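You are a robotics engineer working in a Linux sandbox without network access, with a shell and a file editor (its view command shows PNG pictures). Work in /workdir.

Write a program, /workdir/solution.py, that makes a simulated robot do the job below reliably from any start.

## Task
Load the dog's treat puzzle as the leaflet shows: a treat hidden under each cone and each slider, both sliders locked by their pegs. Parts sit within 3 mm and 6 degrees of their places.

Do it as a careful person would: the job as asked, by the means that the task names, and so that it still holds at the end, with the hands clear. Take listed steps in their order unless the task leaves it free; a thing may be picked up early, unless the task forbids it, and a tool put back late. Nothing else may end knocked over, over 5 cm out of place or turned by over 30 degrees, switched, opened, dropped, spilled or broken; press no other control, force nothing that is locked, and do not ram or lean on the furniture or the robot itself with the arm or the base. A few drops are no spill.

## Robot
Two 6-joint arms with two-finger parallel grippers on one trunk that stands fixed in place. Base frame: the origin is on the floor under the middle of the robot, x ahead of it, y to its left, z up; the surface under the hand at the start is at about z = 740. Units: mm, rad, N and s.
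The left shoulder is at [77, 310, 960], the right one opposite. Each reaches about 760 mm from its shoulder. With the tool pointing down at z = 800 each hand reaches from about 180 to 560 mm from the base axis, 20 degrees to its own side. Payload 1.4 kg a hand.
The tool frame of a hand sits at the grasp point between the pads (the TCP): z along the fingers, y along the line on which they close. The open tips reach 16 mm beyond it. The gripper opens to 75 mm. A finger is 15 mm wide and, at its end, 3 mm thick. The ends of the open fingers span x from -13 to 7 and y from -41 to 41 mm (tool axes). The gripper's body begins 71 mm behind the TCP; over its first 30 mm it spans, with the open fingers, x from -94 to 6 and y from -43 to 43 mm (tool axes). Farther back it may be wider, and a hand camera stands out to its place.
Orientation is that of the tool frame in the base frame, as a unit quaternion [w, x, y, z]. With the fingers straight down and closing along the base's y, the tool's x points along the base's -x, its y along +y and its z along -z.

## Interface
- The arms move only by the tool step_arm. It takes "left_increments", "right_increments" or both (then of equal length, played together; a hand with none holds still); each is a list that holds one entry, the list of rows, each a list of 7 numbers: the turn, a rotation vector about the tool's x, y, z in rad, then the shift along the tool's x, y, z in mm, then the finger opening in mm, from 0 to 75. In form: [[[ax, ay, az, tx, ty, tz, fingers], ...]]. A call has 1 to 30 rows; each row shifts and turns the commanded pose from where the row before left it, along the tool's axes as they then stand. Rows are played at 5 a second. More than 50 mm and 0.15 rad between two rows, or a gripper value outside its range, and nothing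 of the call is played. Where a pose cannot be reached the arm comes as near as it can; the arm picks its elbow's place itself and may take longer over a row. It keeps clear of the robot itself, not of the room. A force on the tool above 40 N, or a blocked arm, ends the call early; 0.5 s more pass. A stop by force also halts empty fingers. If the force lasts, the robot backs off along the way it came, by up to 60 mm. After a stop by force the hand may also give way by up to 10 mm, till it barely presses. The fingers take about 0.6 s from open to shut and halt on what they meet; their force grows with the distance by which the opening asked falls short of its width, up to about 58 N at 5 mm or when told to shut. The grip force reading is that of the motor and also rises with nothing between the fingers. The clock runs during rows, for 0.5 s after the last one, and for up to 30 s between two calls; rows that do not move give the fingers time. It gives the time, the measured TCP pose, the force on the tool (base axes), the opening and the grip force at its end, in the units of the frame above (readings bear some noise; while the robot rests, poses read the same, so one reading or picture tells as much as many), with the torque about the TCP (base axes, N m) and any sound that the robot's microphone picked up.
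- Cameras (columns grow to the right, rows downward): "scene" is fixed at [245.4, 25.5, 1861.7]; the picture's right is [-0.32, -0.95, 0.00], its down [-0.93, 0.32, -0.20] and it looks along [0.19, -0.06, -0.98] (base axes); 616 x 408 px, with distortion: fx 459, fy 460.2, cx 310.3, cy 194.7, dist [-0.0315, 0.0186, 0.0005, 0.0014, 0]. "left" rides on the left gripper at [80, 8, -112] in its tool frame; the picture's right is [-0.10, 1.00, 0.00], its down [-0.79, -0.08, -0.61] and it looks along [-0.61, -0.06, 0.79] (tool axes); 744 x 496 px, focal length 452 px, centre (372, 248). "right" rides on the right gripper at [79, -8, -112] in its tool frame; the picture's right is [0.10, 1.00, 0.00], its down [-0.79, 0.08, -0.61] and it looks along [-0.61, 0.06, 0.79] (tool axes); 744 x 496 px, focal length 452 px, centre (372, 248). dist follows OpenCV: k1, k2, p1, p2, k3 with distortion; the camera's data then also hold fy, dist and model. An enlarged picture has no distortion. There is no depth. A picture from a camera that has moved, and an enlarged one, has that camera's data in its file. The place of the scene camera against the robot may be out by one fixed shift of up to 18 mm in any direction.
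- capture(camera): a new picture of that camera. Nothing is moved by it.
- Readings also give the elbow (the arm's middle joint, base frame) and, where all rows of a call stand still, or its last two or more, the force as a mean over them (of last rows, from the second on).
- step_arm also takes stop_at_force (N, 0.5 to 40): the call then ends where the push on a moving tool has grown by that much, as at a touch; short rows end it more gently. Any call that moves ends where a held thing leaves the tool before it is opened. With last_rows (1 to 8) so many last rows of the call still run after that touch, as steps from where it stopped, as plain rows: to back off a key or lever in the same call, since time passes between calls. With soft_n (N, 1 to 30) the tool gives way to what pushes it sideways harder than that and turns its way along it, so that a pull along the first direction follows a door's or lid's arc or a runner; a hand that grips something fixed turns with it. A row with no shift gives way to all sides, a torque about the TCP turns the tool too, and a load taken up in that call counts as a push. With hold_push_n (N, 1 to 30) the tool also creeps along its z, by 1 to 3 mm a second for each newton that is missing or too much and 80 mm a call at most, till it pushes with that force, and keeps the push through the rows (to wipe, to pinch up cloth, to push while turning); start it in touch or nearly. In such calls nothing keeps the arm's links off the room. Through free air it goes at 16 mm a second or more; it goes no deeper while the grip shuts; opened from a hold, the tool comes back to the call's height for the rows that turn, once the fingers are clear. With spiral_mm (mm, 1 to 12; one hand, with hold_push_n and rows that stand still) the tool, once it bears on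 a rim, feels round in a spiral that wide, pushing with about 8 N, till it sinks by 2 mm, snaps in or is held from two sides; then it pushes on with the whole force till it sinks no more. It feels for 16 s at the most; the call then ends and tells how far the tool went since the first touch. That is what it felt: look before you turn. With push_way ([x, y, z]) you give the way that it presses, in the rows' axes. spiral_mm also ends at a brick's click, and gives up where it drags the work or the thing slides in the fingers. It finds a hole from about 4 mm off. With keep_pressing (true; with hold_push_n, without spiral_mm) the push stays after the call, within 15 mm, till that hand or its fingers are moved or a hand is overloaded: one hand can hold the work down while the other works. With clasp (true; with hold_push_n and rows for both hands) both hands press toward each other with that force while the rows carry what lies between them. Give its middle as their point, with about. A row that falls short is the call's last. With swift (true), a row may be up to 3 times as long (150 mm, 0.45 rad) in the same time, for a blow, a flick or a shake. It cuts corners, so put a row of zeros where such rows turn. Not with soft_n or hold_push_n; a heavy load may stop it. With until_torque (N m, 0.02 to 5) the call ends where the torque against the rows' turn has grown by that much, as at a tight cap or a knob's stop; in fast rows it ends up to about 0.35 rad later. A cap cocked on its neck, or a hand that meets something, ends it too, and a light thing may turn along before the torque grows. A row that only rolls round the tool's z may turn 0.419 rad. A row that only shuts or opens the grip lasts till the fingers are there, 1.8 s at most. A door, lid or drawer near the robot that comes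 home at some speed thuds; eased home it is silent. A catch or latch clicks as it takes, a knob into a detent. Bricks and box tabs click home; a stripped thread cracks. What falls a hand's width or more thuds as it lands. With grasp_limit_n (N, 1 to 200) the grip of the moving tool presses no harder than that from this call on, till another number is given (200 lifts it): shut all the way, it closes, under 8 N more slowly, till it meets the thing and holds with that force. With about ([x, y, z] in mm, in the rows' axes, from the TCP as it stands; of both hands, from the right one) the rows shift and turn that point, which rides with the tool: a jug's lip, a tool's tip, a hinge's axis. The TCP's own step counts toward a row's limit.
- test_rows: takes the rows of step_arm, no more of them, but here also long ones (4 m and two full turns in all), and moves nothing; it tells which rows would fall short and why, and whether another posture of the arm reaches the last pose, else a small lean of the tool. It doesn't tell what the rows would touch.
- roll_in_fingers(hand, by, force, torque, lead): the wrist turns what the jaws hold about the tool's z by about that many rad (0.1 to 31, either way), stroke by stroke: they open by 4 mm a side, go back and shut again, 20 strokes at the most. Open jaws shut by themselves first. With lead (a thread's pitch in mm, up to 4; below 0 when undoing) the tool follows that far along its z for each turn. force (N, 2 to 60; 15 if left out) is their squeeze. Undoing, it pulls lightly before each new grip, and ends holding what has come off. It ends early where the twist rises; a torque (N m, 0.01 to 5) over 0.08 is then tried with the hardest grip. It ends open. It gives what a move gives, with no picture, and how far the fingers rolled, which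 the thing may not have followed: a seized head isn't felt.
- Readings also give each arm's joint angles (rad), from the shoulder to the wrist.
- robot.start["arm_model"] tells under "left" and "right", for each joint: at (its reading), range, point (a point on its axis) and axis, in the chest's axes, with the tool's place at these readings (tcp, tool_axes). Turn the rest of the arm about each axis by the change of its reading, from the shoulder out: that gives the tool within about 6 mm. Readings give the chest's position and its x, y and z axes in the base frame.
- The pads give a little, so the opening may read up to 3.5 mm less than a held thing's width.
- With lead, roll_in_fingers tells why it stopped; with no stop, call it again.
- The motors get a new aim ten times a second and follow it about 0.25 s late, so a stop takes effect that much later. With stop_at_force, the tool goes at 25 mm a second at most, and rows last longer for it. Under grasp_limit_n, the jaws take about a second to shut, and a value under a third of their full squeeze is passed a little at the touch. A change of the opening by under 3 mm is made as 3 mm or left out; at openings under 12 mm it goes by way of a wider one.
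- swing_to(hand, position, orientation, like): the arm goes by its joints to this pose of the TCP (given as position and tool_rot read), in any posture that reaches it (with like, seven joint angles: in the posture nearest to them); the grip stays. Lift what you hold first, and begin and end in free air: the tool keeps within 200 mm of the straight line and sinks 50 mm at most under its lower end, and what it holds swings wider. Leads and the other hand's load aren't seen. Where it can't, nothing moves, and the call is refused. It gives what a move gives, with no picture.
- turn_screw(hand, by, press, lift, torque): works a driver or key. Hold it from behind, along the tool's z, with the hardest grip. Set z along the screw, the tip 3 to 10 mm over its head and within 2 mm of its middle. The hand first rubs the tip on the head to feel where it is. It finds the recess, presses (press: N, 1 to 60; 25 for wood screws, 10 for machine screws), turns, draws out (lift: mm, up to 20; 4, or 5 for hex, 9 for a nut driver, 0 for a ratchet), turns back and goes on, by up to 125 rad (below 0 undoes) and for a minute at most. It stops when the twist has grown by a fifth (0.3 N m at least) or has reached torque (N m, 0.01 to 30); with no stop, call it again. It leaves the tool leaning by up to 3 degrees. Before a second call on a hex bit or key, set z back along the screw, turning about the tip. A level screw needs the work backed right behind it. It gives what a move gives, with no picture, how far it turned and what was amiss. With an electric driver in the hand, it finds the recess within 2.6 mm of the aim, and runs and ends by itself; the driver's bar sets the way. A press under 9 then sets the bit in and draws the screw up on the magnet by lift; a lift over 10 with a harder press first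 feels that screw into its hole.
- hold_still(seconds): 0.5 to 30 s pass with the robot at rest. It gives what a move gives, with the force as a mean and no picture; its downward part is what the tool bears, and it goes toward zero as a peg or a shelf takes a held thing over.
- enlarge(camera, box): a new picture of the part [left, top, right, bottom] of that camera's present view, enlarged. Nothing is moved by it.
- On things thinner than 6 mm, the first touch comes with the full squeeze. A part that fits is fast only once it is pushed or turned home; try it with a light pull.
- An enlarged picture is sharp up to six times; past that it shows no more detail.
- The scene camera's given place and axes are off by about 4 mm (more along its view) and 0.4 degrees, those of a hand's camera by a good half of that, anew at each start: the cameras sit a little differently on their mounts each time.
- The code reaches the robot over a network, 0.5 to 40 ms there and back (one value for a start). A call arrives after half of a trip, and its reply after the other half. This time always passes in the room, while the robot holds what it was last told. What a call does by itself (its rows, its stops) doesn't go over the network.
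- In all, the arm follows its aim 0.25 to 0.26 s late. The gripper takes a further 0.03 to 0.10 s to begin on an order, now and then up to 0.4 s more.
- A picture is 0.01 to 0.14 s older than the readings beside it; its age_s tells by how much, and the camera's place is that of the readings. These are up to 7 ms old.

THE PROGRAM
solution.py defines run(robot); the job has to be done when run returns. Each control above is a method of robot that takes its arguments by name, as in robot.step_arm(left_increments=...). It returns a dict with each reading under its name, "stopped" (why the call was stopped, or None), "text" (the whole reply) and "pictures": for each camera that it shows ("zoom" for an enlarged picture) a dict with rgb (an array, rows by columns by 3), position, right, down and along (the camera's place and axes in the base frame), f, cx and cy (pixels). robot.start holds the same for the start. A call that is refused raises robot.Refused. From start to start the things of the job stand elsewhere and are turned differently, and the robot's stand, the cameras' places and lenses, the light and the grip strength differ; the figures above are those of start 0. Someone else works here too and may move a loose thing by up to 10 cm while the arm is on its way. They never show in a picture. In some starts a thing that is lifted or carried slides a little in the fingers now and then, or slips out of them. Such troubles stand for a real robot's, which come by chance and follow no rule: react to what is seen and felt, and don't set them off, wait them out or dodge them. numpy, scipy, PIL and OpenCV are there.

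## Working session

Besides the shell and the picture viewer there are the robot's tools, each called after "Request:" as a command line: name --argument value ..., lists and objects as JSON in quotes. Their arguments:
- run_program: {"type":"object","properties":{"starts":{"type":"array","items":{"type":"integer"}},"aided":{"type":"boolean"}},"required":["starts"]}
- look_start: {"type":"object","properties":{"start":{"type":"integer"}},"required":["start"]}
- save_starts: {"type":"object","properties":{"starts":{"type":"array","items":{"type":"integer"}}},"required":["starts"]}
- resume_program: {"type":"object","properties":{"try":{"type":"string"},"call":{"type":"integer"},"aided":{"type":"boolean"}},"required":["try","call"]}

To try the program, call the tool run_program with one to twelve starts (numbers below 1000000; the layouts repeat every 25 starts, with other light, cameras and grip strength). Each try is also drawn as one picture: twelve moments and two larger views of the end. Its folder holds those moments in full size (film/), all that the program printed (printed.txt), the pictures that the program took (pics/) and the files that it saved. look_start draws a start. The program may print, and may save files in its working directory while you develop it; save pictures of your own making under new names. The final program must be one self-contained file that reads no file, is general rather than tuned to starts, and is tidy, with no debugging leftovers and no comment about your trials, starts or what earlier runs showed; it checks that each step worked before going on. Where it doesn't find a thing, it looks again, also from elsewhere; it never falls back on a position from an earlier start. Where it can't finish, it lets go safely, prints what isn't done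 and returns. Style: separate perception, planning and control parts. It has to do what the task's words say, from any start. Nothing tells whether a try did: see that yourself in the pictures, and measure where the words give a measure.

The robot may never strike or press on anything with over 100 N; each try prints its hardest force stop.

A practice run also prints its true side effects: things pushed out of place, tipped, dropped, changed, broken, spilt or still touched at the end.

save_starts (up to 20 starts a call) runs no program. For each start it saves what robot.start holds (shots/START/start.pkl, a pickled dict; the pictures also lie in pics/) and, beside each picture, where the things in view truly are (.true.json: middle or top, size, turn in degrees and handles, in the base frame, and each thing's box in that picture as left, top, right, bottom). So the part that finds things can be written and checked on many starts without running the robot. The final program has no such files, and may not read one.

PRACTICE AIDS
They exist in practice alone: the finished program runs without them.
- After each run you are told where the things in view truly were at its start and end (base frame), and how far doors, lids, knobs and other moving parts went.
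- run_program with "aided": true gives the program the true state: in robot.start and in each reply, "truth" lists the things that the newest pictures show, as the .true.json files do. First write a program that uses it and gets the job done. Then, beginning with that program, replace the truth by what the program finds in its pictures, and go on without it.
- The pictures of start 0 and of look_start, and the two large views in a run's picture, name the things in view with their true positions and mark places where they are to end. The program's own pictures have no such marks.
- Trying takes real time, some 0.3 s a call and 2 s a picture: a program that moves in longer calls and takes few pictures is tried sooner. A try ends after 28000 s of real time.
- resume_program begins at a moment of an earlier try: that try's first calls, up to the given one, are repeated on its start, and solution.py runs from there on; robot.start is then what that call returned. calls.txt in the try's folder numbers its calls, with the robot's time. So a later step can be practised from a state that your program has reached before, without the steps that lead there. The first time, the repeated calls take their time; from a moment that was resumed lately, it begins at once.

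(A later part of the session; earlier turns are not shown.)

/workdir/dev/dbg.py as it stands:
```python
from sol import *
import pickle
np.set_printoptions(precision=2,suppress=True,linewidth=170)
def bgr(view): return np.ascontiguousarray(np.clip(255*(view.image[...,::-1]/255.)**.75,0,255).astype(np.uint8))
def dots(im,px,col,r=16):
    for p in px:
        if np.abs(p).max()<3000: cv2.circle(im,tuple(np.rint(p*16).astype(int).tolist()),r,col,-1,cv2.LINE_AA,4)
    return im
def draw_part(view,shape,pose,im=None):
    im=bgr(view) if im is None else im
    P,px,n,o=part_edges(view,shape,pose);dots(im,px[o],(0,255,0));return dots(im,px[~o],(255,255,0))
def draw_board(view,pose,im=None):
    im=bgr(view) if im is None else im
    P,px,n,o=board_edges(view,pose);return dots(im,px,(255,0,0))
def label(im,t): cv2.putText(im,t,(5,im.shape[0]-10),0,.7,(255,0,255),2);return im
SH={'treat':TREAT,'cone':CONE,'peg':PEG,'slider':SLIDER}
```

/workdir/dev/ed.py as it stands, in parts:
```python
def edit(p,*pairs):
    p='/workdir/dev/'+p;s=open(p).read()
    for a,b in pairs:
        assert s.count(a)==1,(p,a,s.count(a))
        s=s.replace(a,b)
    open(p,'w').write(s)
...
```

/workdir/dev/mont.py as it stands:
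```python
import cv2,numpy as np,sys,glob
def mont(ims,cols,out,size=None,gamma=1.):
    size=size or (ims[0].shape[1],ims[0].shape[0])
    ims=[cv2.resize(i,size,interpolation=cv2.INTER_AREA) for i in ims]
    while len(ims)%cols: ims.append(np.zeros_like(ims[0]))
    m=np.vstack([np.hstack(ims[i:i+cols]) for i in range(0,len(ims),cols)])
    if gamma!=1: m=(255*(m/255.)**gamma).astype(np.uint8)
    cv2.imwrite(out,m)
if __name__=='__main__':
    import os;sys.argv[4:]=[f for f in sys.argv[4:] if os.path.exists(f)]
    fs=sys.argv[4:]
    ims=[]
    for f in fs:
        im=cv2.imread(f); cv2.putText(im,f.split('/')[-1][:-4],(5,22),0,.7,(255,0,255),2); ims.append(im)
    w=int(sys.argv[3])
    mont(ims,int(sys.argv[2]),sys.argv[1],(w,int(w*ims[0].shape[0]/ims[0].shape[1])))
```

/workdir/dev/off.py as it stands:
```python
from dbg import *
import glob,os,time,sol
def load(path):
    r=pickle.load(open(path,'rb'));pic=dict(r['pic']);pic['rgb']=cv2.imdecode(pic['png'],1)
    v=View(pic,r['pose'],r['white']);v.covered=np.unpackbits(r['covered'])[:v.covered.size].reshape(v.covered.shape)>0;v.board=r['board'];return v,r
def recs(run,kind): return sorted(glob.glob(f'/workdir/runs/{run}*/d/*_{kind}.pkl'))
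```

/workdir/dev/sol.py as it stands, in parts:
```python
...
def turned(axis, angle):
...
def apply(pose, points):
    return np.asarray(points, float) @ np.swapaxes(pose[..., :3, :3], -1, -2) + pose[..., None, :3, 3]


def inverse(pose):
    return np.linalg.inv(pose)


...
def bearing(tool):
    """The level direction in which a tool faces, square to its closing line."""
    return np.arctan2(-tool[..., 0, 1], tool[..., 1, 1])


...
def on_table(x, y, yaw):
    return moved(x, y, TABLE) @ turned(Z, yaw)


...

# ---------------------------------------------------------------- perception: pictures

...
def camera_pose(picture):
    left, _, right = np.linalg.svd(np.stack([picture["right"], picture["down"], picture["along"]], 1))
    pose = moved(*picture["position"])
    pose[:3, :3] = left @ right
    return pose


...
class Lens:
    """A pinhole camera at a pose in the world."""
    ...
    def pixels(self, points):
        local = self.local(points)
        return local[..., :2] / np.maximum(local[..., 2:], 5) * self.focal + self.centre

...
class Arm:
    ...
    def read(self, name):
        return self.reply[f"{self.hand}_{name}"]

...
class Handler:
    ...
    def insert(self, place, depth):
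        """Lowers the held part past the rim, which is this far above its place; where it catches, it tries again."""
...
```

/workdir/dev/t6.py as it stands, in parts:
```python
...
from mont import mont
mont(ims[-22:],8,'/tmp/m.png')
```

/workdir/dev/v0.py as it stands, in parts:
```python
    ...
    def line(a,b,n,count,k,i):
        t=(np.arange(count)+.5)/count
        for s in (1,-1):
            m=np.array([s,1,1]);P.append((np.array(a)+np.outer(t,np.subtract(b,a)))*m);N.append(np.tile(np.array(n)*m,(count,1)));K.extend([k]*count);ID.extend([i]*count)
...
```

```bash
cd /workdir/dev; cat > /tmp/a2.py <<'EOF'
import sys; sys.path.insert(0,'/workdir/dev')
from dbg import *
ims=[]
for s in range(12):
    st=pickle.load(open(f'/workdir/shots/{s}/start.pkl','rb'))
    out=None
    ys=np.arange(600,-900,-3.);xs=np.arange(1150,-50,-3.)
    P=np.stack([*np.meshgrid(xs,ys,indexing='ij'),np.full((len(xs),len(ys)),740.)],-1)
    pic=st['pictures']['scene'];L=Lens(pic,camera_pose(pic))
    px=L.pixels(P).astype(np.float32)
    im=cv2.remap(pic['rgb'][...,::-1].copy(),px[...,0],px[...,1],cv2.INTER_LINEAR)
    for y in (400,0,-500,-600,-700):
        c=int((600-y)/3);cv2.line(im,(c,0),(c,400),(255,0,255),1);cv2.putText(im,str(y),(c-18,12+12*(abs(y)//100%2)),0,.4,(0,255,255))
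    for x in (800,900):
        r=int((1150-x)/3);cv2.line(im,(0,r),(500,r),(255,0,255),1)
    cv2.putText(im,str(s),(5,390),0,1,(0,255,255),2)
    ims.append(im)
    import json,glob
    T=json.load(open(glob.glob(f'/workdir/shots/{s}/pics/*scene.true.json')[0]))
    T=T if isinstance(T,list) else list(T.values())[0]
    c=np.array([t['centre'] for t in T if 'centre' in t and t['centre'][1]<420 and any(k in t['name'] for k in('treat','cone','peg','slider'))])
    print(s,'x',c[:,0].min(),c[:,0].max(),'y',c[:,1].min(),c[:,1].max(),'R',st['right_position'],'L',st['left_position'],'cam',np.round(pic['position']))
cv2.imwrite('/tmp/m.png',np.vstack([np.hstack(ims[i:i+4]) for i in (0,4,8)]))
EOF
python3 /tmp/a2.py
```

```text
Traceback (most recent call last):
  File "/tmp/a2.py", line 21, in <module>
    c=np.array([t['centre'] for t in T if 'centre' in t and t['centre'][1]<420 and any(k in t['name'] for k in('treat','cone','peg','slider'))])
                                     ^
TypeError: 'float' object is not iterable
```

View /tmp/m.png

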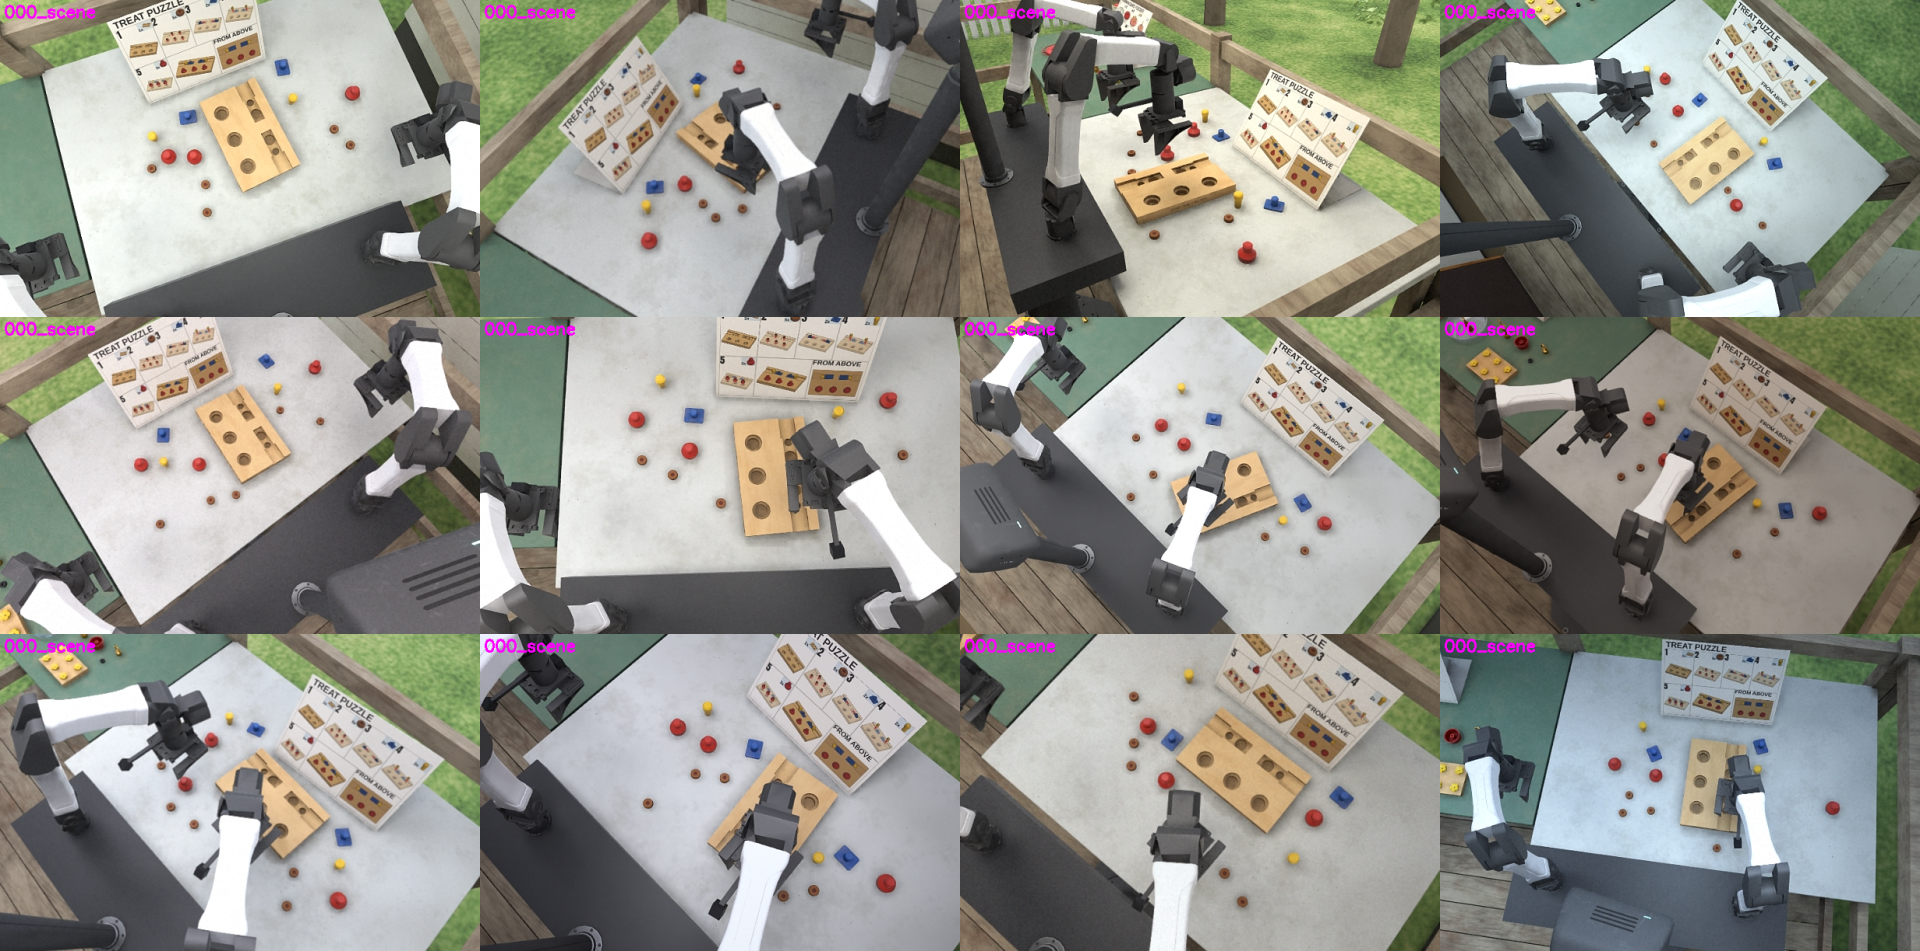

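```bash
cd /workdir/dev; rm /tmp/m.png; python3 - <<'EOF'
s=open('/tmp/a2.py').read()
s=s.replace("T=T if isinstance(T,list) else list(T.values())[0]","T=[v for v in T.values() if isinstance(v,list) and v and isinstance(v[0],dict)][0]")
open('/tmp/a2.py','w').write(s)
EOF
python3 /tmp/a2.py
```

```text
0 x 316.0 694.0 y -473.0 226.0 R [255.6, -467.9, 967.4] L [263.8, 454.1, 1002.8] cam [ 245.   26. 1862.]
1 x 307.0 707.0 y -464.0 301.0 R [253.8, -472.3, 994.5] L [248.4, 111.4, 1021.7] cam [  76.  646. 1894.]
2 x 286.0 727.0 y -495.0 214.0 R [335.1, -208.9, 968.3] L [320.1, 94.8, 968.4] cam [  -25. -1091.  1545.]
3 x 369.0 698.0 y -451.0 326.0 R [259.1, -464.4, 968.4] L [307.2, 130.6, 968.1] cam [ 260. -222. 1769.]
4 x 332.0 692.0 y -574.0 227.0 R [233.8, -490.3, 998.5] L [282.4, 429.1, 966.2] cam [ 108.  117. 1829.]
5 x 347.0 706.0 y -485.0 276.0 R [294.3, -157.8, 1010.0] L [261.2, 459.6, 965.9] cam [ 209.   38. 1861.]
6 x 200.0 612.0 y -492.0 220.0 R [288.9, -167.9, 995.3] L [279.4, 434.3, 967.1] cam [ 149. -325. 2185.]
7 x 349.0 671.0 y -555.0 208.0 R [335.1, -209.4, 968.3] L [321.1, 93.3, 968.1] cam [  33. -486. 2094.]
8 x 292.0 697.0 y -353.0 341.0 R [320.1, -92.7, 967.5] L [339.8, 201.8, 967.2] cam [ 181. -231. 1754.]
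9 x 290.0 614.0 y -428.0 279.0 R [297.1, -153.2, 1020.7] L [263.7, 460.5, 966.8] cam [ 218. -175. 1856.]
10 x 336.0 739.0 y -334.0 315.0 R [315.3, -109.7, 968.4] L [261.0, 458.2, 1023.0] cam [ 323. -154. 1831.]
11 x 246.0 650.0 y -594.0 198.0 R [318.5, -232.0, 968.4] L [280.3, 431.7, 1003.1] cam [  51. -101. 2211.]
```

View /tmp/m.png

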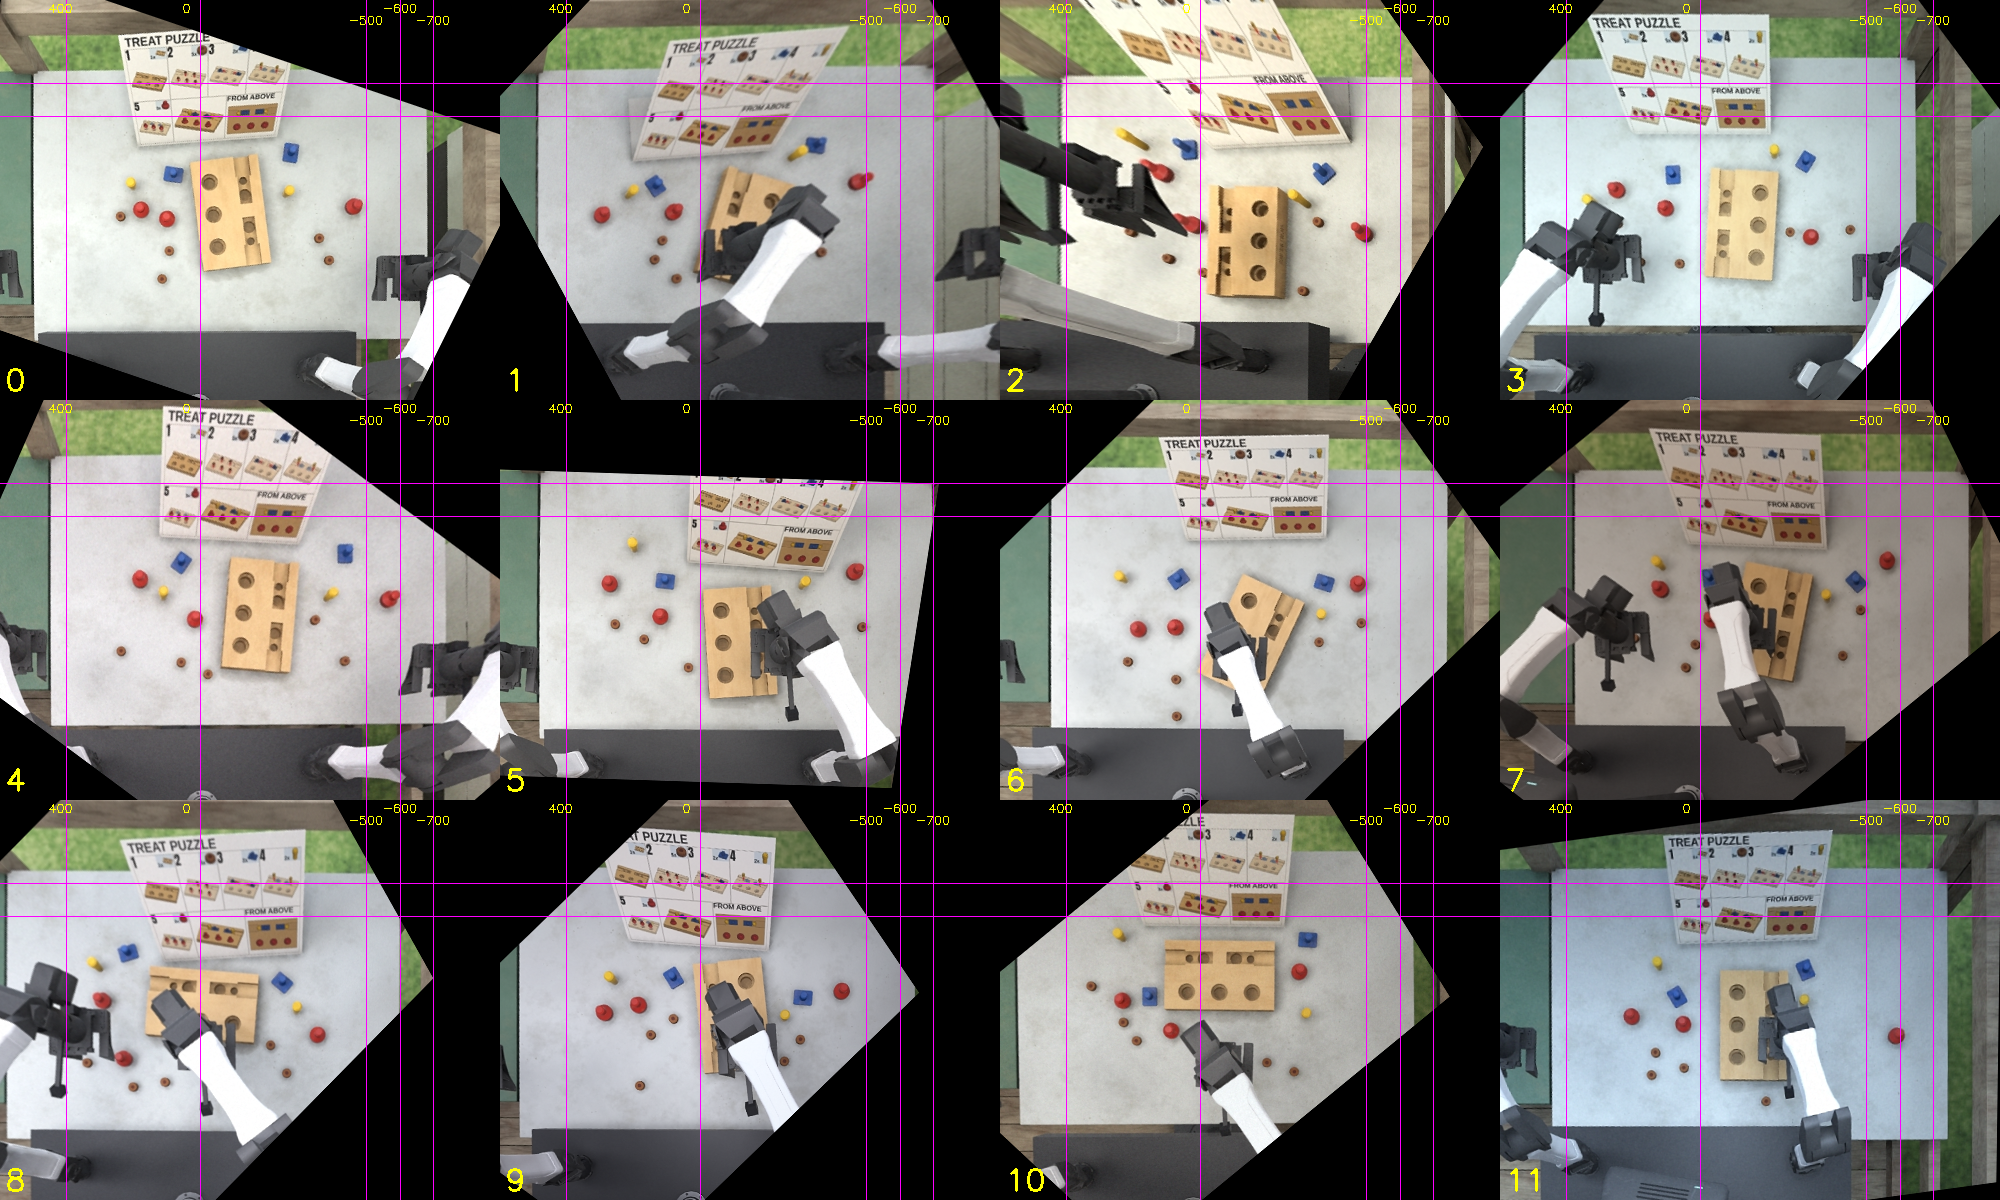

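```bash
cd /workdir/runs; for d in 030_start*; do grep -B1 -E "SETBACK the board is not where" $d/log.txt | grep "fit board" | head -7 | sed "s/^/$d /"; done; rm -f /tmp/m.png; python3 ../dev/mont.py /tmp/m.png 4 480 030_start2/d/0644_board.jpg 030_start3/d/0{390,405,572,587,712}_board.jpg 030_start26/d/0{679,694}_board.jpg 030_start30/d/0{311,371}_board.jpg 030_start4/d/0{714,807,819}_board.jpg 030_start7/d/0616_board.jpg 030_start11/d/00{20,22}_board.jpg
```

```text
030_start11 [20]  fit board 28/536 [-1.14  0.31 -0.54 -1.8   1.85 -4.18]
030_start11 [22]  fit board 32/441 [ 0.65 -0.14  0.39 -4.19  2.73 -3.4 ]
030_start11 [24]  fit board 35/537 [-0.09 -0.53  0.09 -2.74  0.97 -4.31]
030_start11 [26]  fit board 39/372 [-0.43 -0.14  0.53 -1.8   4.23 -2.44]
030_start11 [28]  fit board 20/297 [-0.83  0.33 -0.35 -3.93  3.37 -2.3 ]
030_start11 [30]  fit board 30/549 [ 0.72  0.15  1.01  3.27 -3.18 -8.06]
030_start11 [49]  fit board 38/510 [-1.29  0.06 -0.19 -0.61  1.86 -3.98]
030_start2 [644]  fit board 31/67 [-0.18 -0.98 -0.55 -0.27 -0.98  2.24]
030_start26 [679]  fit board 59/162 [-0.46 -0.62  0.07  0.06  0.26  5.27]
030_start26 [694]  fit board 33/121 [ 0.68  0.9  -0.37  1.66  1.21  3.34]
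030_start26 [710]  fit board 10/179 [ 0.11 -0.01  0.01  0.43  0.99  1.74]
030_start26 [725]  fit board 46/141 [-0.49 -0.17 -0.04  0.88 -1.14  0.21]
030_start3 [390]  fit board 36/88 [ 0.08 -0.71  0.39  0.48 -0.25 -0.67]
030_start3 [405]  fit board 35/86 [-0.25 -0.53  0.18  1.21 -3.15 -0.22]
030_start3 [572]  fit board 56/133 [ 0.4   1.29 -0.33  0.14  0.7   4.36]
030_start3 [587]  fit board 48/128 [ 0.16 -0.4   0.33 -0.9  -3.57 -1.16]
030_start3 [712]  fit board 34/45 [-0.6  -0.57 -0.11 -5.11  7.36  3.94]
030_start30 [311]  fit board 43/95 [ 0.1  -0.48 -0.83  2.95 -0.47 -1.74]
030_start4 [714]  fit board 24/68 [ 0.4  -0.03  0.25 -0.28  0.15  1.23]
030_start4 [807]  fit board 21/50 [-1.06 -0.73  0.25  0.28  1.53 -2.9 ]
030_start4 [819]  fit board 17/67 [ 0.06  0.45 -0.24 -3.34 -1.1   1.38]
030_start4 [831]  fit board 19/46 [-0.09  0.06 -0.08 -1.09 -0.16 -0.49]
030_start4 [843]  fit board 21/98 [ 0.15 -0.24  0.28  6.47  3.22 -0.35]
030_start7 [616]  fit board 32/110 [ 0.15 -0.19 -0.44  0.96 -0.81 -1.28]
```

View /tmp/m.png

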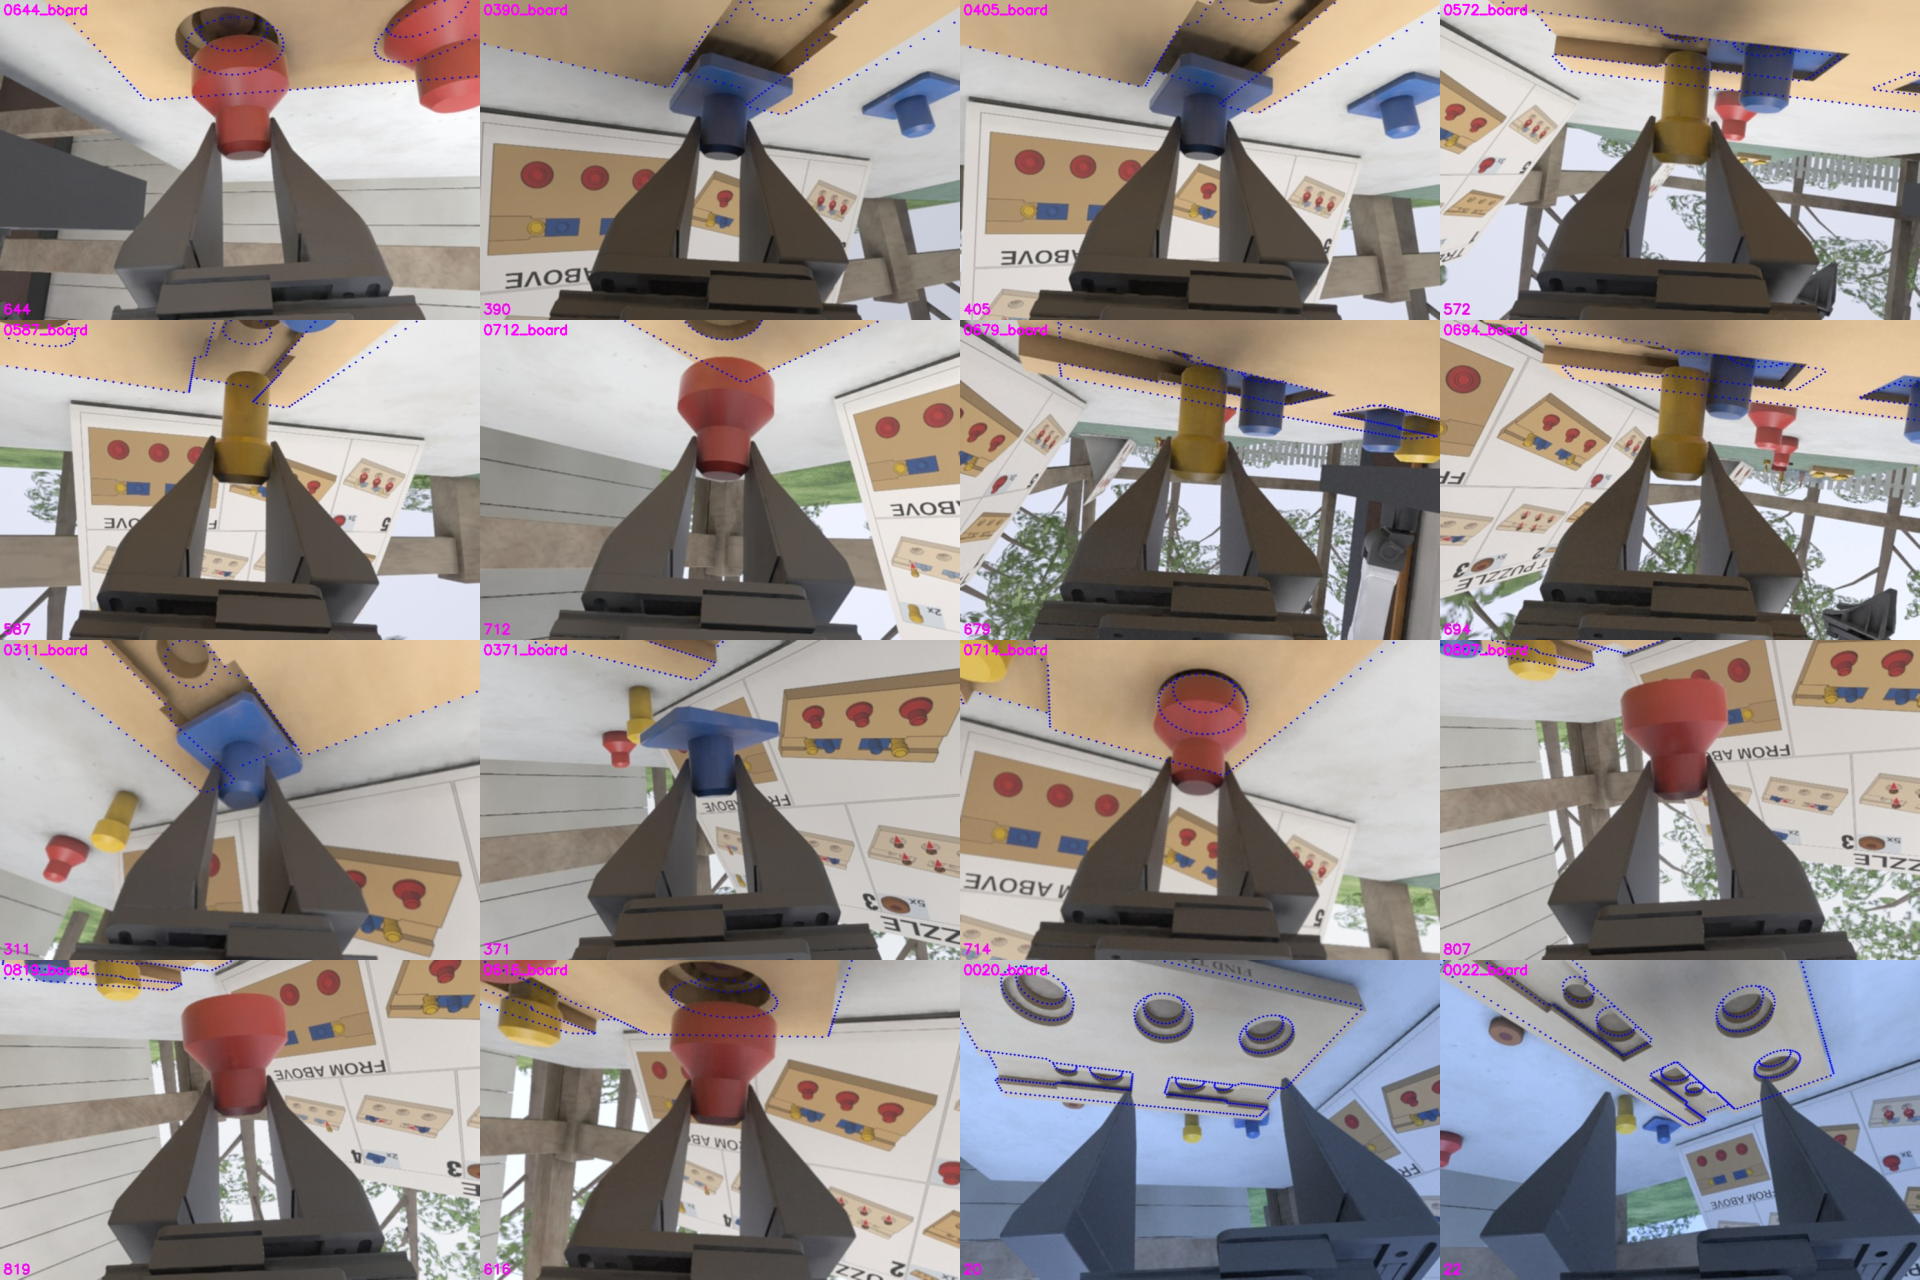

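```bash
cd /workdir/dev; cat > /tmp/a3.py <<'EOF'
import sys; sys.path.insert(0,'/workdir/dev')
from off import *
import re
rows=[]
for run in sorted(glob.glob('/workdir/runs/030_start*')):
    ev=[];
    for l in open(run+'/log.txt'):
        m=re.match(r'\[(\d+)\] SURVEY board \[\s*(\S+)\s+(\S+)\s*\] (\S+)',l)
        if m: B=on_table(float(m[2]),float(m[3]),np.radians(float(m[4])))
        m=re.match(r'\[(\d+)\]   step (.) .* q \[(.*)\]',l)
        if m: hand=m[2];q=np.array(m[3].split(),float)
        if ' PLACE' in l: first=True;started=True
        m=re.match(r'\[(\d+)\]  fit board (\d+)/(\d+)',l)
        if m and int(m[1])>45:
            r=pickle.load(open(f'{run}/d/{int(m[1]):04d}_board.pkl','rb'))
            tool=r['pose']@inverse(CAMERA)
            T=r['fit']@inverse(B);d=apply(T,[tool[:3,3]])[0]-tool[:3,3];a=Rotation.from_matrix(T[:3,:3]).as_rotvec()*57.3
            Rz=turned(Z,bearing(tool))[:3,:3]
            tilt=np.degrees(np.arctan2(-tool[2,0],-tool[2,2]))
            rows.append((int(run.split('start')[1]),int(m[1]),hand=='l',int(m[2]),int(m[3]),tilt,tool[2,3]-740,q[2],*(a@Rz),*(d@Rz)))
R=np.array(rows);np.save('/tmp/R.npy',R)
good=(R[:,3]>120)&(R[:,3]/R[:,4]>.8)
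print(len(R),good.sum())
for s in np.unique(R[:,0]):
  for h in (0,1):
    k=good&(R[:,0]==s)&(R[:,2]==h)
    if k.sum(): print(int(s),'RL'[h],k.sum(),'mean',R[k,8:].mean(0).round(1),'sd',R[k,8:].std(0).round(1),'max',np.abs(R[k,8:]).max(0).round(1))
print('rms',np.sqrt((R[good,8:]**2).mean(0)).round(2))
for lo in range(-10,60,10):
    k=(R[:,5]>=lo)&(R[:,5]<lo+10)
    if k.sum(): print(lo,k.sum(),'expected',np.percentile(R[k,4],(5,50)),'share',np.percentile(R[k,3]/R[k,4],(5,20,50)).round(2))
EOF
python3 /tmp/a3.py
```

```text
1286 650
2 R 47 mean [-0.  -0.  -0.1  0.9  0.3  0.5] sd [0.2 0.1 0.1 1.2 1.2 0.3] max [0.4 0.3 0.4 3.3 3.5 1.2]
2 L 8 mean [ 0.2 -0.1  0.1  0.6 -0.4 -1.1] sd [0.1 0.1 0.3 1.5 0.7 0.5] max [0.3 0.2 0.7 3.  2.3 2.1]
3 R 47 mean [ 0.1 -0.1 -0.2  1.8  0.6  0.8] sd [0.1 0.1 0.1 2.2 0.9 0.9] max [0.4 0.3 0.5 6.1 2.9 4. ]
3 L 12 mean [ 0.1 -0.2  0.  -1.  -0.6  1.1] sd [0.2 0.1 0.1 0.8 0.7 0.2] max [0.3 0.3 0.2 2.  1.6 1.4]
4 R 41 mean [ 0.1  0.  -0.  -1.1  0.9  1.1] sd [0.2 0.2 0.1 1.  1.6 0.9] max [0.5 0.4 0.3 3.4 3.2 2.8]
4 L 9 mean [ 0.2 -0.1  0.3 -1.4 -0.6 -0.3] sd [0.  0.1 0.4 1.4 0.8 0.4] max [0.3 0.2 0.7 2.7 2.6 1.2]
6 R 33 mean [-0.1 -0.2 -0.2  0.4  0.9 -1.3] sd [0.2 0.2 0.3 4.3 2.9 0.9] max [0.5 0.4 0.9 8.6 7.4 2.5]
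6 L 15 mean [ 0.1 -0.2 -0.   0.3  0.5  0.4] sd [0.1 0.1 0.2 1.7 0.6 0.8] max [0.4 0.3 0.5 4.2 1.4 2. ]
7 R 43 mean [ 0.3 -0.1 -0.2 -0.2  0.8 -0.3] sd [0.2 0.3 0.1 1.2 1.5 0.8] max [0.6 0.6 0.4 3.  3.4 2. ]
7 L 15 mean [ 0.2 -0.1  0.1 -0.4  0.   0.6] sd [0.1 0.1 0.2 0.7 0.3 0.8] max [0.4 0.2 0.5 1.5 0.4 2.7]
8 R 30 mean [-0.1 -0.1  0.3  0.6  3.  -3.3] sd [0.1 0.1 0.1 1.3 2.7 2.6] max [0.2 0.3 0.5 3.6 6.2 6.1]
8 L 36 mean [ 0.  -0.   0.1 -0.7 -2.7 -3.2] sd [0.3 0.2 0.3 2.1 1.9 1.2] max [0.4 0.4 0.6 4.5 6.3 5.2]
9 R 61 mean [ 0.2 -0.  -0.1 -0.6  1.2 -0.5] sd [0.2 0.1 0.1 1.7 1.  0.5] max [0.7 0.3 0.3 3.7 3.5 1.8]
9 L 23 mean [ 0.2 -0.2 -0.1  0.8  0.4  0.9] sd [0.4 0.1 0.2 1.1 0.4 0.3] max [0.8 0.4 0.5 2.4 1.4 1.8]
10 R 20 mean [ 0.2 -0.1  0.  13.3  8.3  1.4] sd [ 0.2  0.2  0.2 10.9  3.7  1.1] max [ 0.4  0.3  0.3 27.2 17.6  3.2]
10 L 30 mean [ 0.   0.1  0.1  1.  -1.2  2.3] sd [0.1 0.1 0.1 2.  1.2 1.6] max [0.3 0.3 0.4 5.8 3.9 4.5]
25 R 32 mean [ 0.2 -0.  -0.1  0.6  0.3  0.2] sd [0.1 0.1 0.1 1.2 0.6 0.4] max [0.3 0.3 0.4 2.9 1.3 1. ]
25 L 15 mean [ 0.2 -0.1 -0.   1.   1.1  0.5] sd [0.2 0.1 0.2 1.6 1.2 0.5] max [0.5 0.2 0.5 2.9 3.  1.6]
26 R 68 mean [-0.   0.1 -0.1  2.6  0.2  1.2] sd [0.2 0.1 0.1 1.  1.1 1.9] max [0.4 0.3 0.5 4.2 3.2 4.9]
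26 L 27 mean [ 0.3 -0.1 -0.   1.4  1.2  0. ] sd [0.2 0.1 0.1 1.4 0.8 0.7] max [0.6 0.3 0.3 3.3 2.4 1.4]
30 R 24 mean [ 0.1  0.1  0.1 -0.9  1.9 -1.5] sd [0.2 0.3 0.1 1.8 1.4 0.4] max [0.5 0.5 0.3 6.1 3.8 2.1]
30 L 14 mean [ 0.   0.1 -0.   2.5  1.6 -0.7] sd [0.1 0.1 0.1 0.8 2.1 0.3] max [0.2 0.4 0.2 3.8 6.3 1.3]
rms [0.25 0.2  0.22 3.68 2.45 1.78]
-10 19 expected [137. 195.] share [0.55 0.6  0.75]
0 2 expected [194.05 194.5 ] share [0.75 0.75 0.75]
10 8 expected [ 96.75 162.  ] share [0.19 0.46 0.74]
20 41 expected [ 93. 161.] share [0.54 0.7  0.77]
30 25 expected [ 86.2 175. ] share [0.13 0.64 0.71]
40 6 expected [135.75 154.5 ] share [0.21 0.42 0.73]
50 6 expected [109.25 189.  ] share [0.27 0.29 0.71]
```

```bash
cd /workdir/runs; awk -F'[][]' '$2<=60' 030_start10/log.txt | grep -v "seated scene" | cut -c1-230 | head -70; awk -F'[][]' '$2>=276 && $2<=290' 030_start10/log.txt | grep -v "seated scene" | cut -c1-230
```

```text
[1]   step l n=8 t=2  F=[ 1.6  1.2 -0.2] w=75.0 g=0.2 lag [-0.81 -0.1   0.7 ] q [30.  5. 95. 81. -0.  0.]
[2]   step r n=28 t=8  F=[0.2 0.7 0.2] w=75.0 g=0.1 lag [ 0.8  0.2 -0.5] q [-90.   5.  95.  80.   0.   0.]
[6] SURVEY board [617.22 -59.99] -90.6 [('t', 337, -280), ('t', 364, -199), ('t', 429, 190), ('t', 483, 230), ('t', 591, 326), ('s', 731, -322), ('s', 561, 152), ('p', 506, -312), ('p', 736, 234), ('c', 633, -295), ('c', 458, 85),
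[6]   TRUTH board [619.0, -71.0, 756.0] -91.0 
[7]   step l n=25 t=16  F=[-0.7  1.   0.5] w=75.0 g=0.1 lag [1.22 1.63 0.  ] q [-41.  24. 102.  42.   7.  28.]
[9]  tips [-1.51 -0.73  1.55]
[10]   step l n=25 t=22  F=[-1.9  0.8  0. ] w=75.0 g=0.0 lag [ 1.31 -1.24  0.8 ] q [-43.  54.  46.  55. -14. -27.]
[11]  fit board 523/529 [ 0.06  0.13  0.44 -1.04  0.35  0.98]
[12]   step l n=20 t=27  F=[-2.5  0.6 -1.1] w=75.0 g=0.2 lag [ 0.57  0.16 -0.03] q [-27.  53.  47.  51.  15.  30.]
[13]  fit board 478/503 [-1.12  0.38 -0.33  0.69 -0.6   0.4 ]
[14]   step l n=20 t=32  F=[-2.5  1.6 -1. ] w=75.0 g=0.0 lag [ 0.19 -0.17  0.64] q [-31.  53.  46.  52. -13. -25.]
[15]  fit board 371/405 [-0.08 -1.74  0.1   0.65 -0.35 -0.75]
[16]   step l n=29 t=38  F=[ 0.6  0.4 -0.1] w=75.0 g=0.1 lag [-1.01 -0.26 -0.65] q [30.  3. 96. 76.  2.  4.]
[20] SURVEY board [617.23 -59.99] -90.6 [('t', 337, -280), ('t', 364, -199), ('t', 429, 190), ('t', 483, 230), ('t', 590, 327), ('s', 731, -322), ('s', 561, 152), ('p', 506, -312), ('p', 736, 234), ('c', 634, -296), ('c', 458, 85)
[20]   TRUTH board [619.0, -71.0, 756.0] -91.0 
[24] SURVEY board [617.22 -59.98] -90.6 [('t', 337, -280), ('t', 364, -199), ('t', 429, 190), ('t', 483, 230), ('t', 591, 326), ('s', 731, -322), ('s', 561, 152), ('p', 506, -312), ('p', 736, 234), ('c', 634, -296), ('c', 458, 85)
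[24]   TRUTH board [619.0, -71.0, 756.0] -91.0 
[25]   step r n=23 t=48  F=[-0.5 -0.4 -0.1] w=75.0 g=0.1 lag [-0.98  0.71  1.13] q [-29.  11. 118.  38.  -7. -29.]
[27]  tips [ 0.25 -0.56  1.54]
[28]   step r n=24 t=53  F=[-0.6 -0.9  0.1] w=75.0 g=0.0 lag [-1.22  0.67  0.43] q [30. 34. 81. 40. 14. 27.]
[29]  fit board 529/554 [ 0.53  0.54  0.02  0.03  0.33 -0.29]
[30]   step r n=17 t=58  F=[-2.  -0.5  0.4] w=75.0 g=0.0 lag [-0.66 -0.66  0.69] q [  9.  40.  72.  47. -16. -31.]
[31]  fit board 549/558 [ 1.15 -0.06  0.31  3.72  4.28 -3.15]
[32]   step r n=12 t=61  F=[-0.2  0.4  0.2] w=75.0 g=0.1 lag [-0.54  1.34 -0.06] q [ 23.  41.  70.  49. -17. -31.]
[33]  fit board 350/365 [ 1.28  0.27  1.08 -1.58 -1.36  0.87]
[35]   step r n=5 t=70  F=[ 0.  -0.9 -1.1] w=75.0 g=0.1 lag [ 3.44 -2.9   1.34] q [-90.   9.  91.  84.  -2.  -1.]
[39] SURVEY board [617.23 -60.  ] -90.6 [('t', 337, -280), ('t', 364, -199), ('t', 429, 190), ('t', 483, 230), ('t', 591, 326), ('s', 731, -322), ('s', 561, 152), ('p', 506, -312), ('p', 736, 234), ('c', 634, -296), ('c', 458, 85)
[39]   TRUTH board [619.0, -71.0, 756.0] -91.0 
[43] SURVEY board [617.22 -59.98] -90.6 [('t', 336, -279), ('t', 364, -199), ('t', 429, 190), ('t', 483, 230), ('t', 590, 327), ('s', 731, -322), ('s', 561, 152), ('p', 506, -312), ('p', 736, 234), ('c', 633, -295), ('c', 458, 85)
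[43]   TRUTH board [619.0, -71.0, 756.0] -91.0 
[43] TRANSFER ('left', 'treat', array([483.35, 230.45, 740.  ]), 'tilt', 30, 'treat under cone 1', np.float64(1.0))
[43] PICK
[44]   step l n=23 t=80  F=[-1.2  1.4  0.6] w=47.9 g=0.1 lag [-1.43 -0.19 -1.4 ] q [-13.  25. 119.   3.  -5.  -7.]
[45]  slide [ 9.97 19.95 21.05] 0.0
[45] SETBACK the treat is not where it should be
[46]   step l n=8 t=82  F=[-0.5 -0.1 -1.2] w=47.9 g=0.1 lag [-0.31  0.16 -0.86] q [-13.  20. 117.  10.  -5.  -7.]
[47]   step l n=15 t=85  F=[-0.6  0.4 -0.5] w=47.9 g=0.2 lag [ 0.39 -1.79  1.17] q [27.  4. 95. 77.  2.  2.]
[55] SURVEY board [617.22 -59.99] -90.6 [('t', 337, -280), ('t', 364, -199), ('t', 429, 190), ('t', 505, 305), ('t', 591, 326), ('s', 731, -322), ('s', 561, 152), ('p', 506, -312), ('p', 736, 234), ('c', 634, -296), ('c', 458, 85)
[55]   TRUTH board [619.0, -71.0, 756.0] -91.0 
[55] TRANSFER ('left', 'treat', array([591.22, 325.95, 740.  ]), 'tilt', 30, 'treat under cone 1', np.float64(1.0))
[55] PICK
[56]   step l n=25 t=95  F=[-2.   0.2 -0.4] w=47.9 g=0.1 lag [1.02 1.63 0.54] q [ -5.  51.  71.  35. -22. -46.]
[57]  slide [-7.88  8.08  0.91] 0.94
[58]  fit treat 141/173 [ 0.15 -0.1  -0.   -0.34 -0.83  0.71] at [583.01 333.21 741.61]
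[59]   step l n=9 t=98  F=[-1.2 -0.3  1.1] w=47.9 g=0.0 lag [-0.21  0.47  0.04] q [ -3.  53.  75.  29. -22. -45.]
[60]  fit treat 150/173 [ 0.11  0.1   0.01 -0.7   2.81 -0.39] at [582.31 336.02 741.22]
[276]   step r n=25 t=475  F=[ 1.8 -0.7  0.9] w=27.0 g=3.6 lag [5.36 1.6  6.65] q [23. 86. 20. 28. -6. -6.]
[277]  fit board 140/156 [-0.09  0.03  0.1   0.94 -0.27 -0.53]
[278]  fit treat 46/101 [0.25 0.19 0.12 0.47 0.27 0.05] at [681.08  -1.88 771.1 ]
[278]   held [ 8.48  0.25 14.74] ax [-0.76 -0.01 -0.65] on board [-43.39  39.8   30.54] axis [ 1.12 -1.47] yaw 70.0
[279]   step r n=11 t=479  F=[ 2.3 -0.5  1. ] w=27.0 g=3.9 lag [5.35 2.8  6.02] q [23. 86. 21. 27. -6. -6.]
[280]  fit board 137/155 [ 0.08 -0.06  0.1  -0.75  1.38 -0.4 ]
[281]  fit treat 50/99 [-0.36 -0.02 -0.12  0.13  0.03  0.1 ] at [681.44  -1.12 769.96]
[281]   held [ 8.32  0.21 14.77] ax [-0.76 -0.01 -0.65] on board [-42.75  41.01  29.7 ] axis [ 0.42 -1.78] yaw 69.7
[282]   step r n=28 t=485  F=[2.6 0.8 3.6] w=27.0 g=3.6 lag [5.58 0.31 5.46] q [23. 86. 20. 27. -6. -6.]
[283]  fit board 135/154 [-0.04  0.11  0.05 -0.43 -0.72 -0.21]
[284]  fit treat 39/99 [-0.14 -0.34 -0.11 -0.05  0.01 -0.23] at [681.73  -1.97 768.83]
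[284] SETBACK the treat is not where it should be
[285]   step r n=28 t=492  F=[ 2.2 -0.3 -1.6] w=27.2 g=4.2 lag [-11.65  -4.29 -13.1 ] q [23. 85. 15. 36. -5. -6.]
[286]   TEXT right hand out of reach, approached as far as the arm can: row 2 (row 2: the arm is stretched; short by 8.0 mm and 0.0 rad)
[286] SETBACK the right arm's move ended early (right hand out of reach, approached as far as the arm can)
[287]   step r n=8 t=495  F=[-3.2 -2.  -0.1] w=27.2 g=4.1 lag [3.27 1.37 5.52] q [23. 76. 22. 40. -5. -6.]
[290]   step r n=27 t=514  F=[2.2 1.4 0.3] w=27.2 g=4.1 lag [ 4.27  0.06 -1.61] q [ -3.  18. 115.  33.  -3.  -3.]
```

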